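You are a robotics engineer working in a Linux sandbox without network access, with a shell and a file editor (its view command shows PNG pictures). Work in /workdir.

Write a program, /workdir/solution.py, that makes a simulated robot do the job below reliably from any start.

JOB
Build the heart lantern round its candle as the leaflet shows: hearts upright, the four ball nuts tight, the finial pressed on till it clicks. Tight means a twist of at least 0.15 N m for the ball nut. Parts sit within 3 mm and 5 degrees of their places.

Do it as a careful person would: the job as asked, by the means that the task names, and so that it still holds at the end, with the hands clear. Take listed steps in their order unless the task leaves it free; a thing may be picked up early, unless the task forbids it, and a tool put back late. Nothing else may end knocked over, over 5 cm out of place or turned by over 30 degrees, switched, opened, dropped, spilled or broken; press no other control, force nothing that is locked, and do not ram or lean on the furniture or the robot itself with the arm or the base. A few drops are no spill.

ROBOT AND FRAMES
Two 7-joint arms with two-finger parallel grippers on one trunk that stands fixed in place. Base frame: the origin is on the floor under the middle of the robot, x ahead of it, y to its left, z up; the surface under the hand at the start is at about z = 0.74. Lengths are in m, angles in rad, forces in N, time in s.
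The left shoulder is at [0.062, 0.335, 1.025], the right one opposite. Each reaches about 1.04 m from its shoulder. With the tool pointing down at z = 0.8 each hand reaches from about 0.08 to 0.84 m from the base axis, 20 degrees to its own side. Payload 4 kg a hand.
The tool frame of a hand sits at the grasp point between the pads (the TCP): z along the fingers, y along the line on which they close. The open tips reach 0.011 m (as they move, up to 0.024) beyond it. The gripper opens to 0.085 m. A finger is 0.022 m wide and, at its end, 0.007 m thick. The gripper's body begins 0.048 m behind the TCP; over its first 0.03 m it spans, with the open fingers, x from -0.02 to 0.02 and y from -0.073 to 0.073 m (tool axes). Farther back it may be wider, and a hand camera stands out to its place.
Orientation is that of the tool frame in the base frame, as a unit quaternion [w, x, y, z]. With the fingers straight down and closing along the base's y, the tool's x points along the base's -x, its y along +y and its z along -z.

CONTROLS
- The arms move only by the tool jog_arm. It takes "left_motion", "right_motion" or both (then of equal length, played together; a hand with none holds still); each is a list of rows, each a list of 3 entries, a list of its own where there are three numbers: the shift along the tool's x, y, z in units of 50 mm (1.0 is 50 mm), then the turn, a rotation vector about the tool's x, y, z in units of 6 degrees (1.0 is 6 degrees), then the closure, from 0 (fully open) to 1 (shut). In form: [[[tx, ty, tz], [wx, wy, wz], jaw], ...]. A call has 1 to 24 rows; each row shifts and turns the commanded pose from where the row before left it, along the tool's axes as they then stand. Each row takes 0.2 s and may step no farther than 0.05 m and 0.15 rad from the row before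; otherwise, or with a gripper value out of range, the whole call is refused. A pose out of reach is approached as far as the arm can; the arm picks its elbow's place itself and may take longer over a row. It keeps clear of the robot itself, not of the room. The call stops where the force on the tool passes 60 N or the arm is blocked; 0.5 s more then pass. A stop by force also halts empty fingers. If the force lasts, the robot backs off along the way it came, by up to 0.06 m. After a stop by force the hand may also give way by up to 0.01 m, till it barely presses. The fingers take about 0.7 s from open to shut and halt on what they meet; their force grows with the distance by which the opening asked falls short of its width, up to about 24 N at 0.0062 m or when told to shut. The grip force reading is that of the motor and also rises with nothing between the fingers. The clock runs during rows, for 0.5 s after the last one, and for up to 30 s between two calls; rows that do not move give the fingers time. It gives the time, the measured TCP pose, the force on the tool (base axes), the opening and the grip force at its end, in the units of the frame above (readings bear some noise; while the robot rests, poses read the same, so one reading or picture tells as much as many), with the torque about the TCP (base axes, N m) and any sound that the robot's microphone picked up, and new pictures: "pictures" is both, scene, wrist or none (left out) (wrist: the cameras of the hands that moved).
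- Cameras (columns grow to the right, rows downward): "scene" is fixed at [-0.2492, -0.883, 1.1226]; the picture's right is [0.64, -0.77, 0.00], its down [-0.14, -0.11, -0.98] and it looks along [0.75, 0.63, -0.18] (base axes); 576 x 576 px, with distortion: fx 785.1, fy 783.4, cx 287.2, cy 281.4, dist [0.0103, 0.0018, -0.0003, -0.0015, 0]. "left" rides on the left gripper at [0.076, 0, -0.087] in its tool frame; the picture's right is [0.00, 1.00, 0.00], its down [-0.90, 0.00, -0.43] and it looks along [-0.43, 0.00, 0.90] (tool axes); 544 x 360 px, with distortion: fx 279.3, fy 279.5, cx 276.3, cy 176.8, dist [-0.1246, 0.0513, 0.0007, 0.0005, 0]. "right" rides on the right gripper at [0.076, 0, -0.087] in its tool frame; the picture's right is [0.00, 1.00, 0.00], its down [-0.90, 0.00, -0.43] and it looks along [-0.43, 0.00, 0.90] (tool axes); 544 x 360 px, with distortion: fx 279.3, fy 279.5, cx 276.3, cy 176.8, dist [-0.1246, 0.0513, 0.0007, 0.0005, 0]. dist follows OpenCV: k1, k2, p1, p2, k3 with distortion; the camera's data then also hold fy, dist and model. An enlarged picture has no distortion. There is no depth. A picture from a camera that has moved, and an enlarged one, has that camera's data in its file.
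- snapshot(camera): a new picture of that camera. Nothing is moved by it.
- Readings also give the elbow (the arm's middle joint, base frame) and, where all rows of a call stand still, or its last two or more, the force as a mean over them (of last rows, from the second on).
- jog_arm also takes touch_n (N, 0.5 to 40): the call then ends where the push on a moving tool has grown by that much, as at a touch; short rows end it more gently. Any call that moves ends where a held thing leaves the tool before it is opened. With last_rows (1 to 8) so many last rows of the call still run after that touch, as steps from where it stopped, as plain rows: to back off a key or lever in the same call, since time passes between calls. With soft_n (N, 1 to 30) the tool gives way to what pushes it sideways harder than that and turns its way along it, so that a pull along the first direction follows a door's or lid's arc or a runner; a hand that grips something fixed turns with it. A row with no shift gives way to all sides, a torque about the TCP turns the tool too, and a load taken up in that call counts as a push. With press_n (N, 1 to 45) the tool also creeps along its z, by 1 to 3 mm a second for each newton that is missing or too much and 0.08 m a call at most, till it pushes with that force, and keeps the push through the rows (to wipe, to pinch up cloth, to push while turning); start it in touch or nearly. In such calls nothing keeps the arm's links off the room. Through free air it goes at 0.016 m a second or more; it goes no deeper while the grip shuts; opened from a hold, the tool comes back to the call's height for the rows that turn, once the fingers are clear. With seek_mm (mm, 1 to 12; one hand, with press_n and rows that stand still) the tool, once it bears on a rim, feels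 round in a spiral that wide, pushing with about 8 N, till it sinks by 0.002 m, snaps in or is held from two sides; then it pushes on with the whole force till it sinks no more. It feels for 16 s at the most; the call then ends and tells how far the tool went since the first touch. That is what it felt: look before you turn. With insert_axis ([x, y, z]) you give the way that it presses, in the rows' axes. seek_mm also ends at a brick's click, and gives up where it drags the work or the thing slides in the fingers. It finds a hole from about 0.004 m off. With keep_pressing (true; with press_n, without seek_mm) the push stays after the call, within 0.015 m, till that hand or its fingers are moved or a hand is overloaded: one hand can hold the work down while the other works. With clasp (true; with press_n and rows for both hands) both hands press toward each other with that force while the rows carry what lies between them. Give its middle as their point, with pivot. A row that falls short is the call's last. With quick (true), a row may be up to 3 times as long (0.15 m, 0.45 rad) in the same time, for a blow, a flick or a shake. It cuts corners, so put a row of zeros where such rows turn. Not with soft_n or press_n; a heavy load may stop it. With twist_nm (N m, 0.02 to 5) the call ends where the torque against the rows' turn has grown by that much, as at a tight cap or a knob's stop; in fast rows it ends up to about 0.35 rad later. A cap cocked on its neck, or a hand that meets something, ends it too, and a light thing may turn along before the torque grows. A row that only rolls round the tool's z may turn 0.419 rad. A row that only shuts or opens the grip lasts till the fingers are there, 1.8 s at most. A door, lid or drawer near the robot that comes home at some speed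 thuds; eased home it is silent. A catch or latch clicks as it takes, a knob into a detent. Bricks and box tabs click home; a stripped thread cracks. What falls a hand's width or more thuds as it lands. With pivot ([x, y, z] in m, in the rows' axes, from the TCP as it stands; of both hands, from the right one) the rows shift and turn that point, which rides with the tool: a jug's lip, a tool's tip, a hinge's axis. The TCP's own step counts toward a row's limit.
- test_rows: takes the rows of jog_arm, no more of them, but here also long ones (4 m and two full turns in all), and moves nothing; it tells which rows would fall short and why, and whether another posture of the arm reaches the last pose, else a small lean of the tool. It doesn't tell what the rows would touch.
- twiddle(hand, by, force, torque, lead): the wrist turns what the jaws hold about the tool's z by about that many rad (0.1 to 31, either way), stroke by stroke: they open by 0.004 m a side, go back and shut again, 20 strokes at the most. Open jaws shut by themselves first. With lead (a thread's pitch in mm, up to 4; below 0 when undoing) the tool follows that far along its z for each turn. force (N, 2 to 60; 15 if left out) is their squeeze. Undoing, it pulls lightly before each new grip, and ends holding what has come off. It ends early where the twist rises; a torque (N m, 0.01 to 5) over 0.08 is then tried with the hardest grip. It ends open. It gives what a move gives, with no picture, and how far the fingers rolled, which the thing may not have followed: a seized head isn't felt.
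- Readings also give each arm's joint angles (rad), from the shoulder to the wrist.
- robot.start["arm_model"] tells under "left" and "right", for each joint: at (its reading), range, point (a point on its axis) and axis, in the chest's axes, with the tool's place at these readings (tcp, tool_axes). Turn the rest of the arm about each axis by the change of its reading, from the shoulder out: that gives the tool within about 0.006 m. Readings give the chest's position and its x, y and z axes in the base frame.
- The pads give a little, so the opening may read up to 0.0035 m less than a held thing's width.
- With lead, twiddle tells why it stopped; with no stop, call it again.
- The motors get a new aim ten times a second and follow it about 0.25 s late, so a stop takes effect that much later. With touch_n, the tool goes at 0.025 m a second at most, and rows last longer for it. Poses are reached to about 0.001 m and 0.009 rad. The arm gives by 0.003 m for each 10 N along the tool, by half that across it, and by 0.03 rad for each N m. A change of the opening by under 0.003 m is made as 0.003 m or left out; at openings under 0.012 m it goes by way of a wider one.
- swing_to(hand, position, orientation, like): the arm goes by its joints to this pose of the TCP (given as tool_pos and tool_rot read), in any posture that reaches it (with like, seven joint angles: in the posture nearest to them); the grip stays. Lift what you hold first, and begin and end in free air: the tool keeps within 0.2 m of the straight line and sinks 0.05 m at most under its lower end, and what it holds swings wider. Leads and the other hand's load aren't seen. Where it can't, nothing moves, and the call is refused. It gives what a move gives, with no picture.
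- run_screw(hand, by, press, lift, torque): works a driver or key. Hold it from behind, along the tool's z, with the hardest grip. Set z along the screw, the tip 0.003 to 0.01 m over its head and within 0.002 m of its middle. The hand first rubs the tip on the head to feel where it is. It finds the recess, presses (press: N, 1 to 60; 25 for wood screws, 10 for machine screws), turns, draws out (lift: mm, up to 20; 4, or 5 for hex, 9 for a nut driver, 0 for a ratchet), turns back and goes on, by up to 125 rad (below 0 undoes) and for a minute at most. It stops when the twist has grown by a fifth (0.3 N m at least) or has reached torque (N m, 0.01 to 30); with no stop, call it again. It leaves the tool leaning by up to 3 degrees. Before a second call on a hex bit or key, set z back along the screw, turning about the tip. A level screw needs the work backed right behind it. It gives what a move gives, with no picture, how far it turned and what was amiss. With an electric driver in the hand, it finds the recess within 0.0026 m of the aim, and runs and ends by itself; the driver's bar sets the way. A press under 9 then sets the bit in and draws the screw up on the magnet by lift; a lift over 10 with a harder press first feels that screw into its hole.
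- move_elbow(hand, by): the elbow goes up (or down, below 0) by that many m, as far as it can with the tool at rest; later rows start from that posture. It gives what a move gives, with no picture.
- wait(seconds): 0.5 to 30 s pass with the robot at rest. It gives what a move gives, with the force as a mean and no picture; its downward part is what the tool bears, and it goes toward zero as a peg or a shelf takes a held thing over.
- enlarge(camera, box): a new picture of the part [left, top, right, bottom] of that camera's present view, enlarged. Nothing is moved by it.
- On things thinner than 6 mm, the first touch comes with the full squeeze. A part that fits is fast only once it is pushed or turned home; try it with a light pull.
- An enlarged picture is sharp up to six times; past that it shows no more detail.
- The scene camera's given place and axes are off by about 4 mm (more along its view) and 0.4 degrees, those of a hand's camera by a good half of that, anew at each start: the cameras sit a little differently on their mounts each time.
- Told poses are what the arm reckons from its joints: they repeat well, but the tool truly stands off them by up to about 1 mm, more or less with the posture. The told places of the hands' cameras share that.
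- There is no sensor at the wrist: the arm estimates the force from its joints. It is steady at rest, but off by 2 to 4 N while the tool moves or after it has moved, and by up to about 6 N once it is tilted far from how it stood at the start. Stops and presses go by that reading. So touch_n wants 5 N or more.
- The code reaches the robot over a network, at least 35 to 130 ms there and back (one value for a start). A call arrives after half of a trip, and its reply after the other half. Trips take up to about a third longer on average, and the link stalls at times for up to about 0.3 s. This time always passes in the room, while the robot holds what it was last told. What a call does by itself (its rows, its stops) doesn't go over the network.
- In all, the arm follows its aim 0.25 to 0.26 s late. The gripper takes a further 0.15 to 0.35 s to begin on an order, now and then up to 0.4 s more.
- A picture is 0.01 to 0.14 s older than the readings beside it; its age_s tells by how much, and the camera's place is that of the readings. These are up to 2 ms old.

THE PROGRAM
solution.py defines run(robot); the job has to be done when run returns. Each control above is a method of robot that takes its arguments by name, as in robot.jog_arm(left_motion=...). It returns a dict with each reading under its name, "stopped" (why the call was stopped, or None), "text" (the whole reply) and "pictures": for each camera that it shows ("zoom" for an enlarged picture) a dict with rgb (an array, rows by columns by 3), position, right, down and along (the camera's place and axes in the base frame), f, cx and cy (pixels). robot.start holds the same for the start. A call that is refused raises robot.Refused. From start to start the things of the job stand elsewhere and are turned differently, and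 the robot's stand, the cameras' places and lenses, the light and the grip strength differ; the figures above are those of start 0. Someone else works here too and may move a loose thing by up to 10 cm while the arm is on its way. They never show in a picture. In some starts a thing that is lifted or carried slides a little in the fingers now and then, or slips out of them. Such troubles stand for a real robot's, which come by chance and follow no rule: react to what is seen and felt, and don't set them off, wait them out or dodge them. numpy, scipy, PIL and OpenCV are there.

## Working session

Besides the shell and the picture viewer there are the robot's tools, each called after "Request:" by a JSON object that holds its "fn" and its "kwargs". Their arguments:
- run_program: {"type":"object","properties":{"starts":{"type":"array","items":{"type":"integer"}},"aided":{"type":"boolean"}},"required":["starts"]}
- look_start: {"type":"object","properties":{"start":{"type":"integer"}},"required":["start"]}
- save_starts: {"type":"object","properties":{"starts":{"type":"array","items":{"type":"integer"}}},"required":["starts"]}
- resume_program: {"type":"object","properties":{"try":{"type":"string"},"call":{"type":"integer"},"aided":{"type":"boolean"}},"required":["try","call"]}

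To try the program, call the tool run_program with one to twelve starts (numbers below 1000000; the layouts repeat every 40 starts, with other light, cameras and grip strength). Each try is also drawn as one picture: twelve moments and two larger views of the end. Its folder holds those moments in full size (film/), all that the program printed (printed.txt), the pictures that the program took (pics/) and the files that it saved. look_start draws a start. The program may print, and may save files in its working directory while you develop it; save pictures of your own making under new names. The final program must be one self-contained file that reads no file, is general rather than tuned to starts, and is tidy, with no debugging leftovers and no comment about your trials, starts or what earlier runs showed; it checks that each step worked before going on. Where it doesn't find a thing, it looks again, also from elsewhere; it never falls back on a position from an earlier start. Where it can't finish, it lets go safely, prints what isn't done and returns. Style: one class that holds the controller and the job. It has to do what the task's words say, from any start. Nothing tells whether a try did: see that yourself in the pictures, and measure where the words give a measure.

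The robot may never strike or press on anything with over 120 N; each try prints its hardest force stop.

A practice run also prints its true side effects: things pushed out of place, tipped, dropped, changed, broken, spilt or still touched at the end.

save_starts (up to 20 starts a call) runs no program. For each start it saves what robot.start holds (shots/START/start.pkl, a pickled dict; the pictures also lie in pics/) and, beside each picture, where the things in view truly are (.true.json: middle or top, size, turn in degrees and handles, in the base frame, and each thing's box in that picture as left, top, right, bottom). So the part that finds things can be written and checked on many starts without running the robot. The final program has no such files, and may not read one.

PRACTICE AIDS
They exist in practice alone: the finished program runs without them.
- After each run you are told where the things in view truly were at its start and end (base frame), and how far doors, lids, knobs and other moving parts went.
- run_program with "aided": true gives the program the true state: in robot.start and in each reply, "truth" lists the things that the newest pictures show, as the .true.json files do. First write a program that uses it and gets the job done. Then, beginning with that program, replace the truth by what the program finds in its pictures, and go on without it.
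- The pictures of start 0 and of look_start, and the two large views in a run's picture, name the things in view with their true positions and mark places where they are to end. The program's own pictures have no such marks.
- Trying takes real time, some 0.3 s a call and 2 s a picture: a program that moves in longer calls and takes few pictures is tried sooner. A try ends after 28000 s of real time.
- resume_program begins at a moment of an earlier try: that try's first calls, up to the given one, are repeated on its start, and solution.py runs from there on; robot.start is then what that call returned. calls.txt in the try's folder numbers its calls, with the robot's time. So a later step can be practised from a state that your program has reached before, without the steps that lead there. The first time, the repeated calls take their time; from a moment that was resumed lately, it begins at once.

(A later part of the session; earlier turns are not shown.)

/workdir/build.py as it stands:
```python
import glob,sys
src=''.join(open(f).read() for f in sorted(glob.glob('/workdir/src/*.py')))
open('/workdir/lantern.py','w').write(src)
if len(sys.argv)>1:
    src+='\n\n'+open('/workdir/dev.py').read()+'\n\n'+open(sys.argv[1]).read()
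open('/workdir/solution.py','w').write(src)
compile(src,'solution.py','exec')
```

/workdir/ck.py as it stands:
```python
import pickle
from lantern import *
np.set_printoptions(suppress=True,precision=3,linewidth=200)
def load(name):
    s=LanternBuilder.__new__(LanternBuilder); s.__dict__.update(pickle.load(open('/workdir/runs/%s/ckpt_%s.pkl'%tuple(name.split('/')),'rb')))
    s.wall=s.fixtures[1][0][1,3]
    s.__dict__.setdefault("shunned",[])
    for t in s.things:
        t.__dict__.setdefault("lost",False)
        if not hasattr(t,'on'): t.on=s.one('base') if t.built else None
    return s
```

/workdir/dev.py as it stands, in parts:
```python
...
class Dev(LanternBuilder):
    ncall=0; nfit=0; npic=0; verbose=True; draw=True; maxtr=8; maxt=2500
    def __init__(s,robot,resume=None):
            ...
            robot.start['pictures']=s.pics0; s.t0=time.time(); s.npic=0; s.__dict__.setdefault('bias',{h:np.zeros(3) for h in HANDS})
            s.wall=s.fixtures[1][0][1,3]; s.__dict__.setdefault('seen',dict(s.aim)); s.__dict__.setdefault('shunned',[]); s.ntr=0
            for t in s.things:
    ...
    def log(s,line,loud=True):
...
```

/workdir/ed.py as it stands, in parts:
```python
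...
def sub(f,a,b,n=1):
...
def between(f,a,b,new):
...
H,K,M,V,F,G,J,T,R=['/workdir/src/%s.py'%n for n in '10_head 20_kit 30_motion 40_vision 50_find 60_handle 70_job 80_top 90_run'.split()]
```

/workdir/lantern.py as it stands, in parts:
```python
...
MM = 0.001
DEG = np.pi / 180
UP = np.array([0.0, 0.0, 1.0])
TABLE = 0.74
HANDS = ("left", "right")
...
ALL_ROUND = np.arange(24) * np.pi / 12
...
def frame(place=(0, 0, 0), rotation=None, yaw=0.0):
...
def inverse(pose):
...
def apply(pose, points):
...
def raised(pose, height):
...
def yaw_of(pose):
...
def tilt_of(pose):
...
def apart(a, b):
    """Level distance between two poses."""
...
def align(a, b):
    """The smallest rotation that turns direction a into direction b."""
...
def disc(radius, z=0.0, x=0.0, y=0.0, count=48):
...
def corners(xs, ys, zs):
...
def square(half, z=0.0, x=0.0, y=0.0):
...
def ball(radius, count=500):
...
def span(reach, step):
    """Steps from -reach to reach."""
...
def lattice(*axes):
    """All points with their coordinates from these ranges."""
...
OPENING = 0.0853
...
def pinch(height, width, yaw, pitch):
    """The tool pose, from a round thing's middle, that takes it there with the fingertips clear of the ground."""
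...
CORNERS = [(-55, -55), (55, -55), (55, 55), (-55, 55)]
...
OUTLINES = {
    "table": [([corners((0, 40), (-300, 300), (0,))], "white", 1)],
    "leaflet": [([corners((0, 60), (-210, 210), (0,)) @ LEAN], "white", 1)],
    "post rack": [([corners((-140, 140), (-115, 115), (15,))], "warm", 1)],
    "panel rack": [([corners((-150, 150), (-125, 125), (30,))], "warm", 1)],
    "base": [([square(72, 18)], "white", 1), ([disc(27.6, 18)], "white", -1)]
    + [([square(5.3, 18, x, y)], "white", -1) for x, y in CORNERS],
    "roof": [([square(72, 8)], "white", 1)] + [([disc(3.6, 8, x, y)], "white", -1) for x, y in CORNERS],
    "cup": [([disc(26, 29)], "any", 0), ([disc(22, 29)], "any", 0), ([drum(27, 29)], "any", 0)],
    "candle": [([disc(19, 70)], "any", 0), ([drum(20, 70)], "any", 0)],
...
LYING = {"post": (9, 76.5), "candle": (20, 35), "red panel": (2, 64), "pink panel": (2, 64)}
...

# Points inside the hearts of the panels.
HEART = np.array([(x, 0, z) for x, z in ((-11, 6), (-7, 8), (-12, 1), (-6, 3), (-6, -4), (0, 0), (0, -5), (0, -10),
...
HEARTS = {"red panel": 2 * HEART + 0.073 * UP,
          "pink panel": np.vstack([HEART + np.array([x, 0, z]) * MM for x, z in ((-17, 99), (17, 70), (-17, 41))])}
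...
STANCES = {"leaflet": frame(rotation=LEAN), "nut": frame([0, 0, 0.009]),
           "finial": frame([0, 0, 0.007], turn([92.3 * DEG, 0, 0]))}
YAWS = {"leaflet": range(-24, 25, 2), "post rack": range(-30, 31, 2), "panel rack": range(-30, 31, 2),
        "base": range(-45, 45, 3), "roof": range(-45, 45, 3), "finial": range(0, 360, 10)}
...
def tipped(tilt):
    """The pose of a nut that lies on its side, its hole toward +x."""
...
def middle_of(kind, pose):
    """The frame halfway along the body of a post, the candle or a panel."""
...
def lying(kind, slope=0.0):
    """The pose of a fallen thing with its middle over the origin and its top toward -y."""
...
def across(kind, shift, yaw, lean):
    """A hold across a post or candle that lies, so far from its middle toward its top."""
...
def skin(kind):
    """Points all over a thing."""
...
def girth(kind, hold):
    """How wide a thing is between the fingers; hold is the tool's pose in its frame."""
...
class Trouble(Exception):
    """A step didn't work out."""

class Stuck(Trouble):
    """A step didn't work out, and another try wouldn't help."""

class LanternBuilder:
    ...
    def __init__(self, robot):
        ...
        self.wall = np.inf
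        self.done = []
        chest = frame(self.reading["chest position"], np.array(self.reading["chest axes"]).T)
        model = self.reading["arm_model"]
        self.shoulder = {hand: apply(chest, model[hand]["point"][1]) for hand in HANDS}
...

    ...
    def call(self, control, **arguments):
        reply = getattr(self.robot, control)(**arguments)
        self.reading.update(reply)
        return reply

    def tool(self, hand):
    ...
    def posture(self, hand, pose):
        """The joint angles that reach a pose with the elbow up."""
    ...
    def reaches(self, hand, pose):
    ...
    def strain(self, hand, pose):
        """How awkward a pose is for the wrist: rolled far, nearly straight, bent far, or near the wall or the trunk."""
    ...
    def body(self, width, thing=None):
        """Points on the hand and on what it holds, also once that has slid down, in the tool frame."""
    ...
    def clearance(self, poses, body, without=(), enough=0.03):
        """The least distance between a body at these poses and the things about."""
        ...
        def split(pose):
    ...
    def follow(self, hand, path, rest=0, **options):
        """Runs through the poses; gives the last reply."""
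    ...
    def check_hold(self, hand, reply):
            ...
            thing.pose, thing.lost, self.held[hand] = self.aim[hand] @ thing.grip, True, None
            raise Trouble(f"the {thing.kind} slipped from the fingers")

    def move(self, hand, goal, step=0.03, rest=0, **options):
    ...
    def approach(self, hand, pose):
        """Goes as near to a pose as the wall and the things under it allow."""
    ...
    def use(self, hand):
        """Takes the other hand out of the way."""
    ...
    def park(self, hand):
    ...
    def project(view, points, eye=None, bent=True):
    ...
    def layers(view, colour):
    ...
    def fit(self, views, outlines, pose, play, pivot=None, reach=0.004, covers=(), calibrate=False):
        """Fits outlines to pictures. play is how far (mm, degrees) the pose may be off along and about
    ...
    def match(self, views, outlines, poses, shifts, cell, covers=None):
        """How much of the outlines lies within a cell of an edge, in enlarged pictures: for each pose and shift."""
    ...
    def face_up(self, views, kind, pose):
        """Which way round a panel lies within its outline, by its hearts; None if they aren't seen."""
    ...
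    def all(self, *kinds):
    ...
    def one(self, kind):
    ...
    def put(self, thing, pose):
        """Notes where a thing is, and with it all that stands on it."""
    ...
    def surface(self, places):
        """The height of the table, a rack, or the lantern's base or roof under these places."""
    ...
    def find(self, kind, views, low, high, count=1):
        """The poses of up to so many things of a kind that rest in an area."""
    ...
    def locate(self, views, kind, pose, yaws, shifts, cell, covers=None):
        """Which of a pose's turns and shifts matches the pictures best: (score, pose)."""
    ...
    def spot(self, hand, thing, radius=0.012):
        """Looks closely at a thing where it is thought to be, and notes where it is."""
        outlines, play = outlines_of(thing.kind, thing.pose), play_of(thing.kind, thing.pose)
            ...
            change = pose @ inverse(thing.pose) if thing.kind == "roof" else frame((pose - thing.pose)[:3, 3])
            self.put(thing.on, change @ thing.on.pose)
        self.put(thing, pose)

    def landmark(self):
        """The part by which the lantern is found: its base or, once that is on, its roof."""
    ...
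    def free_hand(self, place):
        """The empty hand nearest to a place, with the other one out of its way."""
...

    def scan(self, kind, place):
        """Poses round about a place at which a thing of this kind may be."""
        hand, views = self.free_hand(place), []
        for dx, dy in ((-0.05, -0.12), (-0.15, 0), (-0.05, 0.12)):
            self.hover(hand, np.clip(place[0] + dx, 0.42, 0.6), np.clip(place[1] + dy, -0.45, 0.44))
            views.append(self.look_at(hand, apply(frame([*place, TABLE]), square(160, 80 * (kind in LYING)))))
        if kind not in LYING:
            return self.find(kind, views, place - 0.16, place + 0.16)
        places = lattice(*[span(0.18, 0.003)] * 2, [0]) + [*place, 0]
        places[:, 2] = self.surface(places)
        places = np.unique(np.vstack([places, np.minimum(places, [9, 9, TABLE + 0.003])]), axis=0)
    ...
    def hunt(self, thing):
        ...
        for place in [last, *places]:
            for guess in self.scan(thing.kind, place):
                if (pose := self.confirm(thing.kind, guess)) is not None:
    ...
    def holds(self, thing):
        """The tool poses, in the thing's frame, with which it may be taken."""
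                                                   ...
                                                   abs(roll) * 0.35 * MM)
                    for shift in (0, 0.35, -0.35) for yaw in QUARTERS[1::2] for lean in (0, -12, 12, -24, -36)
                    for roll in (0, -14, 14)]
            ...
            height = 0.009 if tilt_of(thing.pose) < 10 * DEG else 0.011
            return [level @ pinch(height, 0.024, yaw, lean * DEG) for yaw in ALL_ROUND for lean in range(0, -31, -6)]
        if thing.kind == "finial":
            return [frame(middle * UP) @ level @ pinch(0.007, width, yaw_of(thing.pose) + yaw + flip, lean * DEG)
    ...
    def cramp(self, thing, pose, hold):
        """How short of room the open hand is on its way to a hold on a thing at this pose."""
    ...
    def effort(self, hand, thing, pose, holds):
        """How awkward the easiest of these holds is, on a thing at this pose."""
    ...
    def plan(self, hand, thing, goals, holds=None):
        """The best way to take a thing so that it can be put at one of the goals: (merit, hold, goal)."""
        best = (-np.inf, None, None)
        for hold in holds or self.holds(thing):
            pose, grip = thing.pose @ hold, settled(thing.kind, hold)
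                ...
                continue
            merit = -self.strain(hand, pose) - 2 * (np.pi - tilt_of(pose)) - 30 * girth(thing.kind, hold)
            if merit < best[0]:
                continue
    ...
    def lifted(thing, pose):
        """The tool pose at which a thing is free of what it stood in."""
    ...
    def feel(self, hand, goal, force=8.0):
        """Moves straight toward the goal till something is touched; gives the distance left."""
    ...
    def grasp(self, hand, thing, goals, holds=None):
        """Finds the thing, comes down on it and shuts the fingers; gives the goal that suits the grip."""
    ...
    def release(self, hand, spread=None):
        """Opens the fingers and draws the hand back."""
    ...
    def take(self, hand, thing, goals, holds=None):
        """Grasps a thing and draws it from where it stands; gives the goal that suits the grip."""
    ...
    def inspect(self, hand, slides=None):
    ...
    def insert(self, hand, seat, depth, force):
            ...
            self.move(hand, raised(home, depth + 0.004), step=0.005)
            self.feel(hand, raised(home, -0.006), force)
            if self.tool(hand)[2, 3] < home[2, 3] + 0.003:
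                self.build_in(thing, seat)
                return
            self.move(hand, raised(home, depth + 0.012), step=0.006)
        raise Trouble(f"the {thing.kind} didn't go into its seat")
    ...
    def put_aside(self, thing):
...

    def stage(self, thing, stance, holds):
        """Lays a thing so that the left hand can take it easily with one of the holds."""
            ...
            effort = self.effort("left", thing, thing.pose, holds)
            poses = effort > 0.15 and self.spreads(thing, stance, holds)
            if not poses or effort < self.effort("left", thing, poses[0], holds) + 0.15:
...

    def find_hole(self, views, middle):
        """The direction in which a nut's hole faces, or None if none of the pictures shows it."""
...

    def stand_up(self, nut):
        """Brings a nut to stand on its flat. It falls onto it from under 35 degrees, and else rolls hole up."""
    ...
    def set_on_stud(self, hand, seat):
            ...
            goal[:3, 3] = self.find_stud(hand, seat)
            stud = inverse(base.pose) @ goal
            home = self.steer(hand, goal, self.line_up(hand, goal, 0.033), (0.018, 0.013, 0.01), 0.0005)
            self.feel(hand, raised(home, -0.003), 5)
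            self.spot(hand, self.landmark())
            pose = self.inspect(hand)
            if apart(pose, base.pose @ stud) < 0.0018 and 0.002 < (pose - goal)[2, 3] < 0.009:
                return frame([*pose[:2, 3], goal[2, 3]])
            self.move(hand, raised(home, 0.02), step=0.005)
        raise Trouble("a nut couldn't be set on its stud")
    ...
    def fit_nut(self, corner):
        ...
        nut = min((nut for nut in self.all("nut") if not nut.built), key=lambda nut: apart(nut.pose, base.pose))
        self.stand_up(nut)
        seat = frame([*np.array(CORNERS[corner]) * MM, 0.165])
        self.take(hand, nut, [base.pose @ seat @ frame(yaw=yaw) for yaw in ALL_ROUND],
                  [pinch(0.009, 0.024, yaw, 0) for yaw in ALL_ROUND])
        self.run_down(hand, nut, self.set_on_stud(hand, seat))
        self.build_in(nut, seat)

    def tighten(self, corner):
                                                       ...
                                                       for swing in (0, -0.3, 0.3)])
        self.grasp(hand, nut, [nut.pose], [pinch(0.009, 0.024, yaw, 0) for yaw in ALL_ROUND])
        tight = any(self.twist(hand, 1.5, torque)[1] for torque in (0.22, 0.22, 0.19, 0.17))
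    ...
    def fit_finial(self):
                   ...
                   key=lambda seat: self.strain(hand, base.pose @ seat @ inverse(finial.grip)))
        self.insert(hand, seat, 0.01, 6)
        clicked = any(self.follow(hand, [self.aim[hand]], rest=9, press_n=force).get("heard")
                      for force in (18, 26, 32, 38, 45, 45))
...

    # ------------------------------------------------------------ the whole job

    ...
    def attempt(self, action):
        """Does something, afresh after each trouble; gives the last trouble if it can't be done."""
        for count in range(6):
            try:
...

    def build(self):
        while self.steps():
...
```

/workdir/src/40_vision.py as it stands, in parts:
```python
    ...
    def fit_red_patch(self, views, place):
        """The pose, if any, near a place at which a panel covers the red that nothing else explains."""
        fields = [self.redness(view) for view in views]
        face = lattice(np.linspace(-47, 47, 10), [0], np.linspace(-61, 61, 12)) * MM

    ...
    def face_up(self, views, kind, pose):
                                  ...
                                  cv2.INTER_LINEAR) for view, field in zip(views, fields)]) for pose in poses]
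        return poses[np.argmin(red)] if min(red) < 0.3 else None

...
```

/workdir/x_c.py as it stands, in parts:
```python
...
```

```bash
cd /workdir && cat ed.py && python3 - <<'E'
from ed import *
sub(K,'''    "roof": [([square(72, 8)], "white", 1)] + [([disc(3.6, 8, x, y)], "white", -1) for x, y in CORNERS],
''','''    "roof": [([square(72, 8)], "white", 1), ([corners((-72, 72), (-72, 72), (0, 8))], "any", 0),
             ([disc(3.2, 34)], "white", -1)] + [([disc(3.6, 8, x, y)], "white", -1) for x, y in CORNERS],
''')
sub(K,'''class Stuck(Trouble):''','''class Slip(Trouble):
    """A thing came out of the fingers."""


class Stuck(Trouble):''')
sub(M,'''raise Trouble(f"the {thing.kind} slipped from the fingers")''','''raise Slip(f"the {thing.kind} slipped from the fingers")''')
sub(M,'''        self.done = []
''','''        self.done = []
        self.sounds = ""
''')
sub(M,'''        self.reading.update(reply)
''','''        self.reading.update(reply)
        self.sounds += reply.get("heard") or ""
''')
between(V,'''        fields = [self.redness(view) for view in views]
        red = [np.mean(''','''        return poses[np.argmin(red)]''','''        view = max(views, key=lambda view: abs(apply(inverse(pose), view.eye[:3, 3])[1]))
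''') if False else None
E
grep -n "def face_up" -A8 src/40_vision.py
```

```text
import re
def sub(f,a,b,n=1):
    s=open(f).read(); assert s.count(a)>=1,(f,a)
    if n==1: assert s.count(a)==1,(f,a,s.count(a))
    open(f,'w').write(s.replace(a,b))
def between(f,a,b,new):
    s=open(f).read(); i=s.index(a); j=s.index(b,i) if b else len(s); open(f,'w').write(s[:i]+new+s[j:])
P="/workdir/src/75_panel.py"
H,K,M,V,F,G,J,T,R=['/workdir/src/%s.py'%n for n in '10_head 20_kit 30_motion 40_vision 50_find 60_handle 70_job 80_top 90_run'.split()]
202:    def face_up(self, views, kind, pose):
203-        """Which way round a panel lies within its outline, by its hearts; None if they aren't seen."""
204-        poses = [pose @ frame(0.064 * UP, np.diag([x, x * z, z])) @ frame(-0.064 * UP) for x in (1, -1) for z in (1, -1)]
205-        fields = [self.redness(view) for view in views]
206-        red = [np.mean([cv2.remap(field, np.float32(self.project(view, apply(pose, HEARTS[kind])))[None], None,
207-                                  cv2.INTER_LINEAR) for view, field in zip(views, fields)]) for pose in poses]
208-        return poses[np.argmin(red)] if min(red) < 0.3 else None
209-
210-    def search(self, views, outlines, stance, yaws, low, high, covers=(), cell=0.002):
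```

```bash
cd /workdir && python3 - <<'E'
from ed import *
between(V,'''        red = [np.mean([cv2.remap(field''','''        return poses[np.argmin(red)]''','''        sights = apply(inverse(middle_of(kind, pose)), [view.eye[:3, 3] for view in views])
        facing = (sights[:, 1] / np.linalg.norm(sights, axis=1)) ** 4
        red = [np.average([cv2.remap(field, np.float32(self.project(view, apply(pose, HEARTS[kind])))[None], None,
                                     cv2.INTER_LINEAR).mean() for view, field in zip(views, fields)], weights=facing)
               for pose in poses]
''')
# spot gives its picture
sub(F,'''        """Looks closely at a thing where it is thought to be, and notes where it is."""''','''        """Looks closely at a thing where it is thought to be, and notes where it is; gives the picture."""''')
sub(F,'''            self.put(thing.on, change @ thing.on.pose)
        self.put(thing, pose)
''','''            self.put(thing.on, change @ thing.on.pose)
        self.put(thing, pose)
        return view
''')
# scan: the lantern as a whole
sub(F,'''    def scan(self, kind, place):
        """Poses round about a place at which a thing of this kind may be."""
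        hand, views = self.free_hand(place), []
''','''    def scan(self, thing, place):
        """Poses round about a place at which a thing may be."""
        kind, hand, views = thing.kind, self.free_hand(place), []
        height = thing.pose[2, 3] if thing.built else TABLE + 0.08 * (kind in LYING)
''')
sub(F,'''apply(frame([*place, TABLE]), square(160, 80 * (kind in LYING)))))
        if kind not in LYING:
            return self.find(kind, views, place - 0.16, place + 0.16)
        places = lattice(*[span(0.18, 0.003)] * 2, [0]) + [*place, 0]
''','''square(160) + [*place, height]))
        places = lattice(*[span(0.18, 0.003)] * 2, [0])
        if thing.built:
            pose = frame([*place, height], thing.pose[:3, :3])
            return [self.locate(views, kind, pose, YAWS[kind], places, 0.003)[1]]
        if kind not in LYING:
            return self.find(kind, views, place - 0.16, place + 0.16)
        places[:, :2] += place
''')
sub(F,'''self.scan(thing.kind, place)''','''self.scan(thing, place)''')
# holds near the ends of what lies
sub(G,'''for shift in (0, 0.35, -0.35) for yaw''','''for shift in (0, 0.35, -0.35, 0.7, -0.7) for yaw''')
sub(G,'''        best = (-np.inf, None, None)
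        for hold in holds or self.holds(thing):''','''        best, middle = (-np.inf, None, None), thing.pose @ frame(skin(thing.kind).mean(0))
        for hold in holds or self.holds(thing):''')
sub(G,'''            merit = -self.strain(hand, pose) - 2 * (np.pi - tilt_of(pose)) - 30 * girth(thing.kind, hold)
''','''            merit = (-self.strain(hand, pose) - 2 * (np.pi - tilt_of(pose)) - 30 * girth(thing.kind, hold)
                     - 3 * max(apart(pose, middle), 0.03))
''')
sub(J,'''    def stage(self, thing, stance, holds):''','''    def stage(self, thing, stance, holds, bearable=0.15):''')
sub(J,'''            poses = effort > 0.15 and''','''            poses = effort > bearable and''')
# nuts
between(T,'''    def find_hole(''','''    def stand_up(''','''    def find_hole(self, views, middles):
        """The direction in which a nut's hole faces, or None if none of the pictures shows it."""
        ways, sums, counts = ball(1000, 1500), 0, 0
        rings = np.array([[disc(radius, 9, count=8) @ align(UP, way).T for radius in (1.6, 5.2)] for way in ways])
        for view, middle in zip(views, middles):
            sight = view.eye[:3, 3] - middle
            facing = ways @ sight > 0.3 * np.linalg.norm(sight)
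            pixels = self.project(view, middle + rings)
            red = map_coordinates(self.layers(view, "any")[0], pixels.T[::-1], order=1, mode="nearest").T
            sums += facing * (1 - red[:, 0].mean(1) / np.maximum(np.quantile(red[:, 1], 0.2, axis=1), 1))
            counts += facing
        darkness = sums / np.maximum(counts, 1) + 0.03 * counts
        return ways[darkness.argmax()] if darkness.max() > 0.42 else None

    def examine(self, nut):
        """Looks at a nut from three sides and notes how it lies."""
        poses = self.round_views(nut)
        if not all(self.reaches("left", pose) for pose in poses) or self.clearance(poses, self.body(0.04), [nut]) < 0.02:
            self.put_aside(nut)
        self.use("left")
        self.jaw["left"], views, middles = 1 - 0.04 / OPENING, [], []
        for pose in self.round_views(nut):
            self.approach("left", pose)
            if not views:
                self.spot("left", nut, 0.028)
            views.append(self.spot("left", nut, 0.006))
            middles.append(nut.pose[:3, 3])
        hole, middle = self.find_hole(views, middles), np.mean(middles, 0)
        lie = STANCES["nut"] if hole is None else frame(yaw=np.arctan2(hole[1], hole[0])) @ tipped(np.arccos(-hole[2]))
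        nut.pose = frame([*middle[:2], self.surface(middle)]) @ lie

''')
between(T,'''            stud = inverse(base.pose) @ goal
''','''            self.move(hand, raised(home, 0.02), step=0.005)''','''            home = self.steer(hand, goal, self.line_up(hand, goal, 0.033), (0.018, 0.013, 0.01), 0.0005)
            self.feel(hand, raised(home, -0.003), 5)
            pose = self.inspect(hand)
            if apart(pose, goal) < 0.0025 and 0.002 < (pose - goal)[2, 3] < 0.01:
                return frame([*pose[:2, 3], goal[2, 3]])
''')
sub(T,'''        self.stand_up(nut)
        seat = frame([*np.array(CORNERS[corner]) * MM, 0.165])
        self.take(hand, nut, [base.pose @ seat @ frame(yaw=yaw) for yaw in ALL_ROUND],
                  [pinch(0.009, 0.024, yaw, 0) for yaw in ALL_ROUND])
''','''        seat = frame([*np.array(CORNERS[corner]) * MM, 0.165])
        self.stand_up(nut)
        self.stage(nut, STANCES["nut"], NUT_HOLDS, 0.33)
        self.take(hand, nut, [base.pose @ seat @ frame(yaw=yaw) for yaw in ALL_ROUND], NUT_HOLDS)
''')
sub(T,'''self.grasp(hand, nut, [nut.pose], [pinch(0.009, 0.024, yaw, 0) for yaw in ALL_ROUND])''','''self.grasp(hand, nut, [nut.pose], NUT_HOLDS)''')
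sub(K,'''# Points inside the hearts''','''NUT_HOLDS = [pinch(0.009, 0.024, yaw, 0) for yaw in ALL_ROUND]

# Points inside the hearts''')
between(T,'''        self.insert(hand, seat, 0.01, 6)
''','''    # ------------------------------------------------------------ the whole job''' if False else None,'''        self.sounds = ""
        self.insert(hand, seat, 0.01, 6)
        for force in (18, 26, 32, 38, 45, 45):
            self.follow(hand, [self.aim[hand]], rest=9, press_n=force)
            if clicked := "snap" in self.sounds or "click" in self.sounds:
                break
        self.move(hand, raised(self.aim[hand], 0.002))
        self.release(hand, 0.03)
        if not clicked:
            raise Stuck("the finial didn't click")
''')
between(R,'''        for count in range(6):''','''    def build(self):''','''        patience, trouble = 6, None
        while patience > 0:
            try:
                if trouble:
                    self.regroup()
                return action()
            except Stuck as error:
                return error
            except (Trouble, self.robot.Refused) as error:
                patience, trouble = patience - (0.25 if isinstance(error, Slip) else 1), error
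        return trouble

    def withdraw(self):
        """Puts down what the hands still hold and takes them clear."""
        for hand, thing in self.held.items():
            if thing and thing.built:
                self.release(hand)
            elif thing and self.reaches(hand, thing.pose @ inverse(thing.grip)):
                self.set_down(hand, thing.pose)
            elif thing:
                pose = frame(rotation=(self.aim[hand] @ thing.grip)[:3, :3])
                foot = apply(pose, skin(thing.kind))[:, 2].min()
                self.set_down(hand, next(self.free_places(thing, hand)) @ raised(pose, -foot))
        for hand in HANDS:
            self.park(hand)

''')
E
python3 build.py x_c.py; tail -30 src/80_top.py; cat > t43.py <<'E'
import ck,t3
from lantern import *
s=ck.load('037_start167/trouble2')
p=[t for t in s.all('post') if not t.built][0]
for h in HANDS:
    hs=s.holds(p); goals=s.spreads(p,lying('post'),[across('post',0.012,-np.pi/2,-48*DEG)])
    m,hold,g=s.plan(h,p,goals); print(h,m,None if hold is None else np.round(hold[:3,3]*1e3))
s=ck.load('037_start178/trouble')
for n in s.all('nut'):
    if not n.built: print(s.effort('left',n,n.pose,NUT_HOLDS), s.plan('left',n,s.spreads(n,STANCES['nut'],NUT_HOLDS))[0])
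s=ck.load('037_start160/trouble2'); d=t3.fits('037_start160')[42]; V=t3.fviews(d); print(s.face_up(V,'red panel',d['out'][0]))
E
python3 t43.py
```

```text
        self.take("left", finial, [place], [giver])
        self.carry("left", place)
        pose = self.inspect("left") @ frame([0, 0.001, 0]) @ taker
        self.jaw["right"] = 1 - 0.028 / OPENING
        self.travel("right", pose @ frame(-0.04 * UP))
        if self.feel("right", pose) > 0.003 or abs(self.set_jaw("right", 0) - 0.013) > 0.003:
            self.release("right", 0.028)
            raise Trouble("the finial couldn't be handed over")
        grip = inverse(self.tool("right")) @ self.tool("left") @ finial.grip
        self.release("left")
        finial.grip, self.held["right"] = frame(grip[:3, 3] * [1, 0, 1], taker[:3, :3].T), finial

    def fit_finial(self):
        """Sets the finial in the roof, its heart along the red panels, and presses till it clicks."""
        base, finial, hand = self.one("base"), self.one("finial"), "right"
        if self.held[hand] is not finial:
            self.hand_over(finial)
        self.use(hand)
        seat = min((frame([0, 0, 0.211], yaw=yaw) for yaw in QUARTERS[1::2]),
                   key=lambda seat: self.strain(hand, base.pose @ seat @ inverse(finial.grip)))
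        self.sounds = ""
        self.insert(hand, seat, 0.01, 6)
        for force in (18, 26, 32, 38, 45, 45):
            self.follow(hand, [self.aim[hand]], rest=9, press_n=force)
            if clicked := "snap" in self.sounds or "click" in self.sounds:
                break
        self.move(hand, raised(self.aim[hand], 0.002))
        self.release(hand, 0.03)
        if not clicked:
            raise Stuck("the finial didn't click")
left -1.1438450403637475 [ 0. 19. 19.]
right -2.1634355244155565 [ -5.  22. 139.]
0.0009181735409248376 -0.8111489750449175
inf -inf
[[-0.062 -0.998  0.     0.725]
 [ 0.998 -0.062  0.    -0.356]
 [ 0.     0.     1.     0.742]
 [ 0.     0.     0.     1.   ]]
```

```bash
cd /workdir && cat > t43.py <<'E'
import ck,t3
from lantern import *
s=ck.load('037_start178/trouble')
n=[n for n in s.all('nut') if not n.built][1]; rack=s.one('post rack')
print(n.pose[:3,3], apply(inverse(rack.pose),n.pose[:3,3]), s.front)
for hold in s.holds(n):
    T=n.pose@hold
    if np.degrees(np.pi-tilt_of(T))%12<1 or np.degrees(np.pi-tilt_of(T))%12>11:
        print('%d/%d:%s%s,%.2f'%(np.degrees(yaw_of(T)),round(np.degrees(np.pi-tilt_of(T))),int(s.reaches('left',T)),int(s.reaches('left',s.lifted(n,T))),s.cramp(n,n.pose,hold)),end='  ')
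print(np.round(s.posture('left',n.pose@NUT_HOLDS[12]),2))
E
python3 t43.py; ls runs/037_start178/fit*exam* | tail -1; cp $(ls runs/037_start178/fit*spot* | tail -1) v/a.jpg
```

```text
[0.369 0.418 0.749] [-0.154  0.036  0.009] 0.3490000000000004
180/0:00,inf  180/12:00,inf  180/24:00,inf  -165/0:00,inf  -165/12:00,inf  -165/24:00,inf  -150/0:00,inf  -150/12:00,inf  -150/24:00,inf  -135/0:01,inf  -135/12:00,inf  -135/24:00,inf  -120/0:01,inf  -120/12:00,inf  -120/24:00,inf  -105/0:01,inf  -105/12:11,inf  -105/24:00,inf  -90/0:01,inf  -90/12:11,inf  -90/24:00,inf  -75/0:01,inf  -75/12:11,inf  -75/24:01,inf  -60/0:01,inf  -60/12:00,inf  -60/24:00,inf  -45/0:01,inf  -45/12:00,inf  -45/24:00,inf  -29/0:01,inf  -29/12:00,inf  -29/24:00,inf  -15/0:01,inf  -15/12:00,inf  -15/24:00,inf  0/0:01,inf  0/12:00,inf  0/24:00,inf  15/0:01,inf  15/12:00,inf  15/24:00,inf  29/0:01,inf  29/12:00,inf  29/24:00,inf  44/0:01,inf  44/12:00,inf  44/24:00,inf  59/0:01,inf  59/12:00,inf  59/24:00,inf  75/0:01,inf  75/12:00,inf  75/24:00,inf  89/0:01,inf  89/12:00,inf  89/24:00,inf  104/0:01,inf  104/12:11,inf  104/24:01,inf  120/0:01,inf  120/12:11,inf  120/24:00,inf  135/0:01,inf  135/12:11,inf  135/24:00,inf  149/0:01,inf  149/12:00,inf  149/24:00,inf  164/0:01,inf  164/12:00,inf  164/24:00,inf  [-0.26  0.57  0.    2.27  0.    0.29  0.26]
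runs/037_start178/fit100_examine.jpg
```

View /workdir/v/a.jpg

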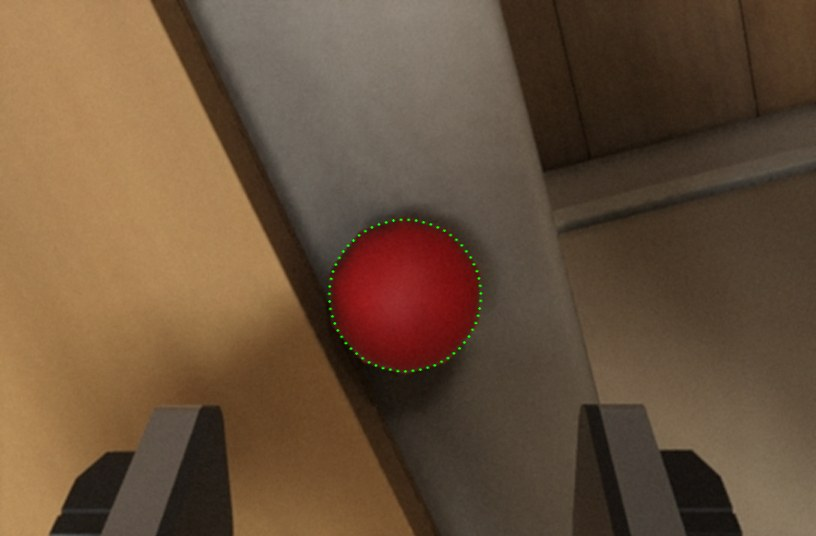

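```bash
cd /workdir && python3 - <<'E'
from ed import *
sub(G,'''            return [level @ pinch(height, 0.024, yaw, lean * DEG) for yaw in ALL_ROUND for lean in range(0, -31, -6)]
''','''            return [level @ pinch(height, 0.024, yaw, lean * DEG) @ frame([aside, 0, -abs(aside * np.sin(lean * DEG))])
                    for lean in (0, -6, 6, -12, 12, -18, -24, -30) for aside in (0, 0.005, -0.005) for yaw in ALL_ROUND
                    if abs(lean) < 15 or not aside]
''')
sub(G,'''- 3 * max(apart(pose, middle), 0.03))''','''- 3 * apart(pose, middle))''')
E
python3 build.py x_c.py; cat > t44.py <<'E'
import ck,sys
from lantern import *
s=ck.load(sys.argv[1]); kind=sys.argv[2]
n=[n for n in s.all(kind) if not n.built][0]; rack=s.one('post rack')
s.things=[t for t in s.things if t is n or t.built or t.kind not in('nut','finial')]
print('front',s.front,'wall',s.wall,'rack',rack.pose[:2,3],np.degrees(yaw_of(rack.pose)))
rng=np.random.default_rng(0)
def ok(p):
    n.pose=frame([*p[:2],s.surface(np.array(p))],yaw=rng.uniform(0,7))@STANCES[kind]
    if s.clearance([raised(n.pose,.003)],skin(kind)*[.8,.8,1] if kind=='nut' else skin(kind),[n])<0.0005: return ' '
    for h in HANDS:
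        for hold in s.holds(n):
            T=n.pose@hold
            if s.reaches(h,T) and s.reaches(h,s.lifted(n,T)) and s.cramp(n,n.pose,hold)<9: return h[0] if h=='right' else '.'
    return 'X'
for x in np.arange(.86,s.front,-.03).tolist()+[s.front+.012]:
    print('%.2f'%x,''.join(ok([x,y,0]) for y in np.arange(s.wall-.03,-.55,-.03)),flush=True)
d=0.0125 if kind=='nut' else 0.025
for name,pts in (('front',[(-.14-d,y) for y in span(.1,.02)]),('back',[(.14+d,y) for y in span(.1,.02)]),('left',[(x,.115+d) for x in span(.12,.02)]),('right',[(x,-.115-d) for x in span(.12,.02)])):
    print(name,''.join(ok(apply(rack.pose,[*p,0])) for p in pts))
E
(timeout 500 python3 t44.py 037_start178/trouble nut > /tmp/a.txt & timeout 500 python3 t44.py 037_start179/the_roof finial > /tmp/b.txt; wait); cat /tmp/a.txt /tmp/b.txt
```

```text
front 0.3490000000000004 wall 0.6810000000000005 rack [0.526 0.398] 5.7883592554129155
0.86 X............XXXXXXXXXXXXXXXXXrrrrrrrrrrr
0.83 X............XXXXXXXXXXXXXXXXXrrrrrrrrrrr
0.80 X.............               Xrrrrrrrrrrr
0.77 X.............               rrrrrrrrrrrr
0.74 X.............               Xrrrrrrrrrrr
0.71 X..........................r..  Xrrrrrrrr
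0.68 X........X   .............. ....rrrrrrrrr
0.65 X... ....... .............. .....rrrrrrrr
0.62 X... ....... .....................rrrrrrr
0.59 X..................XXXXXX.........rrrrrrr
0.56 X..................  ..  ..........rrrrrr
0.53 X.................. .   ............rrrrr
0.50 X.................. .   ........... rrrrr
0.47 X.................. .   ..X........ .rrrr
0.44 X..................  ..  . ........X..rrr
0.41 X............ .....XXXXXX..  ......r..rrr
0.38 X.... .   X....................... ...rrr
0.35 X......................................rr
0.36 X......................................rr
front ...........
back ...........
left .............
right .............
front 0.39900000000000047 wall 0.54 rack [0.577 0.242] -1.7538978881375213
0.86 XX..........X               XXrrrrrr
0.83 XX...........  X      X     rrrrrrrr
0.80 XX....................rrrrrrrrrr rrr
0.77  X.....................rrrrXrX    r 
0.74 ......   . .X ..........rr   rrrrrr 
0.71  .... .......  ..........r rrrrrrrr 
0.68  .... ....... ............ rrrrrrrrr
0.65  .... ....... ...........rX.rrrrrrrr
0.62 X...  .......  ......r.... .rrrrrrrr
0.59 ....  ....... .....rrr..... .rrrrrrr
0.56  .... ....... .. ..  .....r .rrrrrrr
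0.53 X.... ....... X.      ..... ..rrrrrr
0.50 ....  .......  .     ......X..rrrrrr
0.47 .... ........  .   . ...... ...rrrr 
0.44  ....  ......   .    X...... .    X 
0.41  ......  ......      ........r.r.rrr
0.41  .... .    X...      .......  r rrrr
front X. . .X  ..
back .X . .X X. 
left ..  ..X.X . X
right .XX.. X    ..
```

```bash
cd /workdir && cat > t45.py <<'E'
import t3,sys
from lantern import *
S=t3.S
ims=[]
for run,(a,b) in (('037_start169',(165,166)),('037_start174',(135,138)),('037_start179',(193,196))):
    F=t3.fits(run); 
    if F[b]['pose'][2,3]<.95 or len(F[b]['outlines'])!=1: b=[n for n in F if n>a and len(F[n]['outlines'])==1][0]
    va=t3.fviews(F[a])[0]; vb=t3.fviews(F[b])[0]
    roof=S.fit([va],OUTLINES['roof'],F[a]['out'][0],F[a]['play'],None,.003,F[a]['covers'])[0]
    hole,q=S.fit([va],[([disc(3.2,34)],'white',-1)],roof,(2,2,0,0,0,0),None,.002,F[a]['covers'])
    print(run,'old',np.round(F[a]['out'][0][:2,3]*1e3,2),'new',np.round(roof[:2,3]*1e3,2),'hole',np.round(hole[:2,3]*1e3,2),q)
    fin=F[b]['out'][0]; v=vb; im=v.rgb[:,:,::-1].astype(np.uint8); k=2.0; im=cv2.resize(im,None,fx=k,fy=k,interpolation=cv2.INTER_CUBIC)
    for P,c in ((apply(roof,disc(3.2,34)),(0,255,0)),(apply(fin,disc(3,-39)),(255,0,0)),(apply(fin,disc(8,-30)),(255,255,0))):
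        for u in S.project(v,P): cv2.circle(im,tuple(np.int32(((u+.5)*k-.5)*16)),12,c,-1,cv2.LINE_AA,4)
    u=np.int32(S.project(v,apply(fin,-.035*UP))*k); ims.append(np.pad(im,((300,300),(300,300),(0,0)))[u[1]+100:u[1]+650,u[0]+50:u[0]+550])
cv2.imwrite('v/a.png',np.hstack(ims))
E
python3 t45.py
```

```text
037_start169 old [497.64   7.93] new [497.64   7.73] hole [497.64   7.73] 0.0
037_start174 old [528.64   5.31] new [528.64   5.31] hole [528.64   5.31] 0.0
037_start179 old [511.94  31.58] new [511.94  31.54] hole [511.94  31.54] 0.0
```

View /workdir/v/a.png

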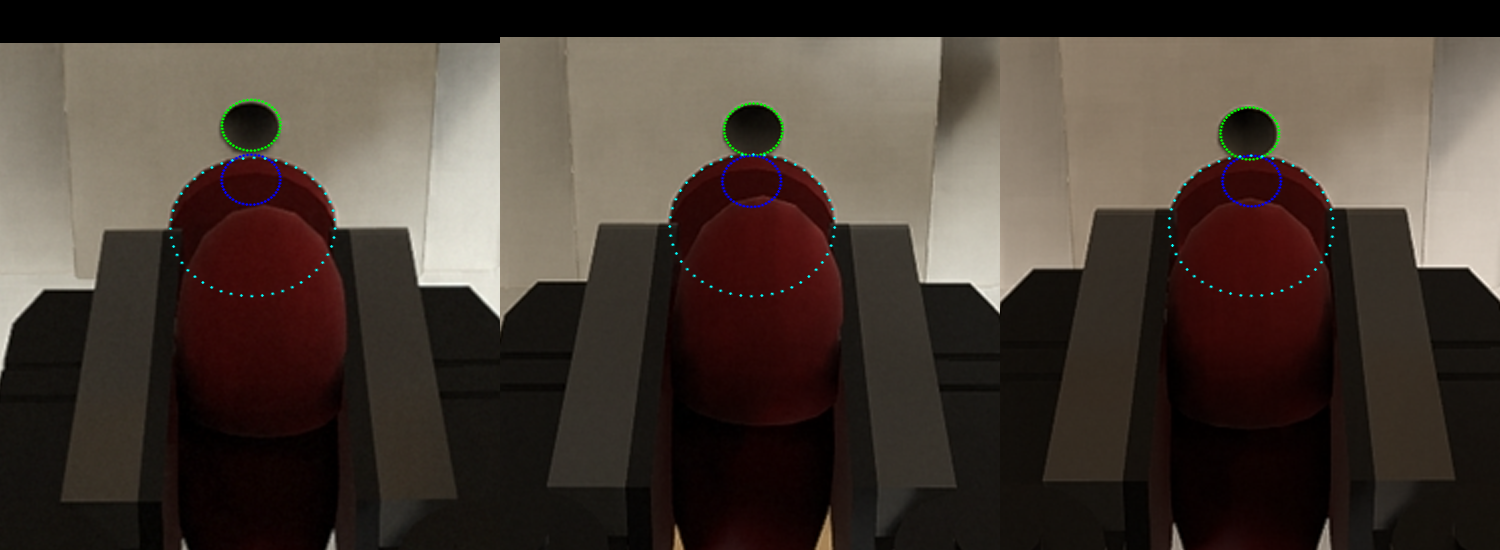

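```bash
cd /workdir && python3 - <<'E'
from ed import *
sub(G,'''            self.feel(hand, raised(home, -0.006), force)
            if self.tool(hand)[2, 3] < home[2, 3] + 0.003:
''','''            self.feel(hand, raised(home, -0.006), force)
            if thing.kind == "finial" and self.tool(hand)[2, 3] > home[2, 3] + 0.003:
                self.follow(hand, [self.aim[hand]], rest=2, press_n=10, seek_mm=4)
            if self.tool(hand)[2, 3] < home[2, 3] + 0.003:
''')
s=open('dev.py').read()
s=s.replace("ncall=0; nfit=0; npic=0; verbose=True; draw=True; maxtr=8","ncall=0; nfit=0; npic=0; verbose=True; draw=True; maxtr=14")
s=s.replace("s.__dict__.setdefault('shunned',[]);","s.__dict__.setdefault('shunned',[]); s.__dict__.setdefault('sounds','');")
open('dev.py','w').write(s)
E
python3 build.py x_c.py; cat mock.py | head -60; cat ck.py
```

```text
import pickle,sys,traceback
from lantern import *
import ck
def brief(T): return f"({T[0,3]*1e3:.0f},{T[1,3]*1e3:.0f},{T[2,3]*1e3:.0f}) y{np.degrees(yaw_of(T)):.0f} t{np.degrees(min(tilt_of(T),np.pi-tilt_of(T))):.0f}"
class Mock(LanternBuilder):
    loud=False; want=0
    def __init__(s,name):
        s.__dict__.update(ck.load(name).__dict__); s.robot=SimpleNamespace(Refused=KeyError); s.bias={h:np.zeros(3) for h in HANDS}; s.seen=dict(s.aim); s.P=dict(s.aim); s.rows=0; s.step='x'; s.done=[]; s.notes=[]
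        for h in HANDS: s.sync(h)
    def sync(s,h):
        P=s.P[h]; s.reading[h+'_tool_pos']=P[:3,3].copy(); x,y,z,w=Rotation.from_matrix(P[:3,:3]).as_quat(); s.reading[h+'_tool_rot']=[w,x,y,z]
        s.reading[h+'_joint angles']=s.posture(h,P); s.reading[h+'_elbow']=s.shoulder[h]+.4*UP
    def call(s,control,**a):
        r={'stopped':None,'heard':'snap' if 'press_n' in a else None}
        if control=='twiddle': r.update({'stopped':'rose to the torque','fingers rolled':a['by']}); s.reading[a['hand']+'_grip_width']=.032
        for h in HANDS:
            for t,w,j in a.get(h+'_motion',[]):
                s.P[h]=s.P[h]@frame(np.array(t)*.05,turn(np.array(w)*6*DEG)); s.rows+=1
                q=s.posture(h,s.P[h])
                if s.slack(h,s.P[h])<-.006 or abs(q[5])<.15 or abs(q[4])>2.4 or abs(q[5])>2.08 or abs(q[3])>2.5 or abs(q[6])>2.95: print('   !!reach',h,brief(s.P[h]),q.round(2),round(s.slack(h,s.P[h]),3),[f.name for f in traceback.extract_stack()][-6:-2])
                s.reading[h+'_grip_width']=(1-j)*OPENING if j<1 else (girth(s.held[h].kind,inverse(s.held[h].grip)) if s.held[h] else s.want)
            s.sync(h)
            if s.loud and h+'_motion' in a: print('  ',h[0],brief(s.P[h]),s.posture(h,s.P[h]).round(1))
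        return r
    def feel(s,hand,goal,force=8):
        t=s.held[hand]; who=sys._getframe(1).f_code.co_name
        if who=='set_on_stud': goal=raised(goal,.008)
        if who=='insert': goal=raised(goal,.006)
        if who=='walk_round': goal=raised(goal,.015)
        if who=='drag': goal=raised(goal,.022)
        if who=='fit_panel': goal=raised(goal,.009)
        if who=='lift_by_rim': s.want=.01
        if who=='hand_over': s.want=.013
        s.move(hand,goal); return 0
    def plan(s,hand,thing,goals,holds=None):
        out=LanternBuilder.plan(s,hand,thing,goals,holds)
        if out[1] is not None: s.want=girth(thing.kind,out[1])-.001
        return out
    def spot(s,*a): pass
    def put_aside(s,t): s.notes.append('aside '+t.kind); LanternBuilder.put_aside(s,t)
    def meeting(s,t,h):
        p=LanternBuilder.meeting(s,t,h); print("   meet",*[brief(p@x) for x in h]); return p
    def turn_over(s,t,a,b,h):
        p=t.pose; s.picks=[]; LanternBuilder.turn_over(s,t,a,b,h); print('   turn',t.kind,round(np.degrees(tilt_of(a))),brief(p),'|',' > '.join(s.picks))
    def set_jaw(s,h,w):
        getattr(s,'picks',[]).append(f'{brief(s.aim[h])} s{s.strain(h,s.aim[h]):.2f}'); return LanternBuilder.set_jaw(s,h,w)
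    def look(s,hand): return SimpleNamespace(tool=s.P[hand])
    def sight(s,hand,slides=None): s.seen[hand]=s.P[hand]; return s.held[hand].grip,1
    def find_stud(s,hand,seat): return (s.one('base').pose@seat)[:3,3]
    def examine(s,nut):
        if not all(s.reaches('left',p) for p in s.round_views(nut)) or s.clearance(s.round_views(nut),s.body(.04),[nut])<.02: s.put_aside(nut); print('   aside')
        s.use('left')
        for p in s.round_views(nut): s.approach('left',p)
        if not hasattr(nut,'ex'):
            nut.ex=1
            if s.tilts: t=s.tilts.pop(); nut.pose=frame([*nut.pose[:2,3],s.surface(nut.pose[:3,3])],yaw=np.random.rand()*6)@tipped(t*DEG)
if __name__=='__main__':
    for name in sys.argv[1:]:
        s=Mock(name); s.tilts=[120,130,160]; print(name)
        for nm,step,*a in s.steps()[13:]:
import pickle
from lantern import *
np.set_printoptions(suppress=True,precision=3,linewidth=200)
def load(name):
    s=LanternBuilder.__new__(LanternBuilder); s.__dict__.update(pickle.load(open('/workdir/runs/%s/ckpt_%s.pkl'%tuple(name.split('/')),'rb')))
    s.wall=s.fixtures[1][0][1,3]
    s.__dict__.setdefault("shunned",[])
    for t in s.things:
        t.__dict__.setdefault("lost",False)
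        if not hasattr(t,'on'): t.on=s.one('base') if t.built else None
    return s
```

```bash
cd /workdir && sed -i 's/s.__dict__.setdefault("shunned",\[\])/s.__dict__.setdefault("shunned",[]); s.__dict__.setdefault("sounds","")/' ck.py && python3 - <<'E'
s=open('mock.py').read()
s=s.replace("        if control=='twiddle': r.update","        s.sounds+=r['heard'] or ''\n        if control=='twiddle': r.update")
open('mock.py','w').write(s)
E
cat > t46.py <<'E'
import t3,sys,re,ck
from lantern import *
for run in sys.argv[1:]:
    s=ck.load(run+'/the_roof'); F=t3.fits(run); L=open(f'runs/{run}/log.txt').read().split('\n'); out=[]
    for i,l in enumerate(L):
        m=re.match(r'  fit(\d+) examine',l)
        if not m: continue
        d=F[int(m[1])]; V=t3.fviews(d); old=L[i+1].split('tilt')[-1] if 'EXAMINE' in L[i+1] else '?'
        nut=SimpleNamespace(kind='nut',pose=d['pose'].copy(),on=None,built=None,lost=False); mids=[]
        s.obstacles=lambda w=():d['covers']; s.held={h:None for h in HANDS}
        try:
            for v in V:
                s.look_at=lambda *a:v; s.spot('left',nut,.006); mids.append(nut.pose[:3,3])
        except Trouble as e: out.append('LOST'); continue
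        h=s.find_hole(V,mids); out.append('%s>%s(%.1f)'%(old.strip(),0 if h is None else round(np.degrees(np.arccos(-h[2]))),1e3*np.linalg.norm(np.mean(mids,0)[:2]-d['out'][0][:2,3])))
    print(run,*out,flush=True)
E
(python3 t46.py 037_start170 037_start177 037_start169 > /tmp/a.txt 2>&1 & python3 mock.py 037_start178/the_roof 037_start179/the_roof > /tmp/b.txt 2>&1; wait); cat /tmp/a.txt; cut -c1-200 /tmp/b.txt | tail -30
```

```text
037_start170 0>0(0.0) 0>0(0.0) 119>119(0.1) 0>0(0.1) 0>0(0.0) 0>0(0.0) 112>112(0.0) 122>127(0.0) 151>151(0.0) 116>116(0.1)
037_start177 ?>0(0.4) ?>0(0.5) ?>0(0.4) ?>0(0.6) ?>0(0.4) 0>0(0.5) ?>0(0.5) ?>0(0.3) ?>0(0.4) ?>0(0.4)
037_start169 0>0(0.0) 0>0(0.0) 126>126(0.0) 0>0(0.1) 0>0(0.0) 0>0(0.0)
037_start178/the_roof
   turn nut 160 (536,183,751) y-152 t20 | (528,179,770) y28 t27 s0.10 > (627,340,781) y-0 t21 s0.00
   turn nut 112 (619,340,768) y180 t68 | (619,340,787) y-15 t0 s0.01 > (619,340,779) y75 t0 s0.03 > (619,324,779) y90 t57 s0.12 > (608,351,776) y135 t45 s0.01
   turn nut 10 (619,340,768) y135 t10 | (620,339,789) y135 t6 s0.12 > (621,340,783) y-0 t4 s0.00
   turn nut 130 (479,351,766) y15 t50 | (479,351,785) y30 t0 s0.01 > (609,340,779) y-60 t0 s0.02 > (613,324,779) y105 t57 s0.11 > (541,317,776) y-120 t45 s0.01
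   turn nut 28 (549,330,768) y-120 t28 | (552,334,788) y-120 t16 s0.09 > (554,330,782) y-0 t12 s0.00
   turn nut 120 (368,423,751) y-27 t60 | (365,423,771) y0 t6 s0.05 > (607,342,780) y-48 t6 s0.02 > (613,324,779) y105 t57 s0.11 > (541,317,776) y-120 t45 s0.01
   turn nut 18 (549,330,768) y-120 t18 | (551,333,788) y-120 t10 s0.05 > (552,330,783) y0 t8 s0.00
   meet (520,257,848) y90 t46 (520,240,840) y-0 t46
  ok 2182
037_start179/the_roof
   turn nut 160 (489,180,766) y-123 t20 | (489,180,785) y-15 t0 s0.00 > (649,180,779) y-12 t0 s0.00 > (645,173,785) y60 t27 s0.04 > (656,184,781) y30 t21 s0.01
   turn nut 112 (649,180,768) y-150 t68 | (649,180,787) y-60 t0 s0.02 > (639,240,779) y-0 t0 s0.00 > (639,224,779) y90 t57 s0.05 > (649,164,776) y-90 t45 s0.02
   turn nut 10 (649,180,768) y-90 t10 | (649,182,789) y-90 t6 s0.03 > (651,180,783) y-15 t4 s0.00
   turn nut 130 (509,240,766) y23 t50 | (509,240,785) y0 t0 s0.00 > (649,300,779) y-113 t0 s0.04 > (649,284,779) y90 t57 s0.06 > (570,241,776) y45 t45 s0.06
   turn nut 28 (559,230,768) y45 t28 | (555,226,788) y45 t16 s0.03 > (564,229,782) y-15 t12 s0.00
   turn nut 120 (408,277,751) y103 t60 | (404,281,770) y-45 t0 s0.10 > (652,286,779) y122 t0 s0.04 > (649,274,779) y90 t57 s0.05 > (518,239,776) y-135 t45 s0.01
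   turn nut 18 (529,250,768) y-135 t18 | (531,252,788) y-135 t10 s0.09 > (532,249,783) y-15 t8 s0.00
   meet (529,-163,938) y90 t46 (529,-180,930) y-0 t46
  ok 2310
```

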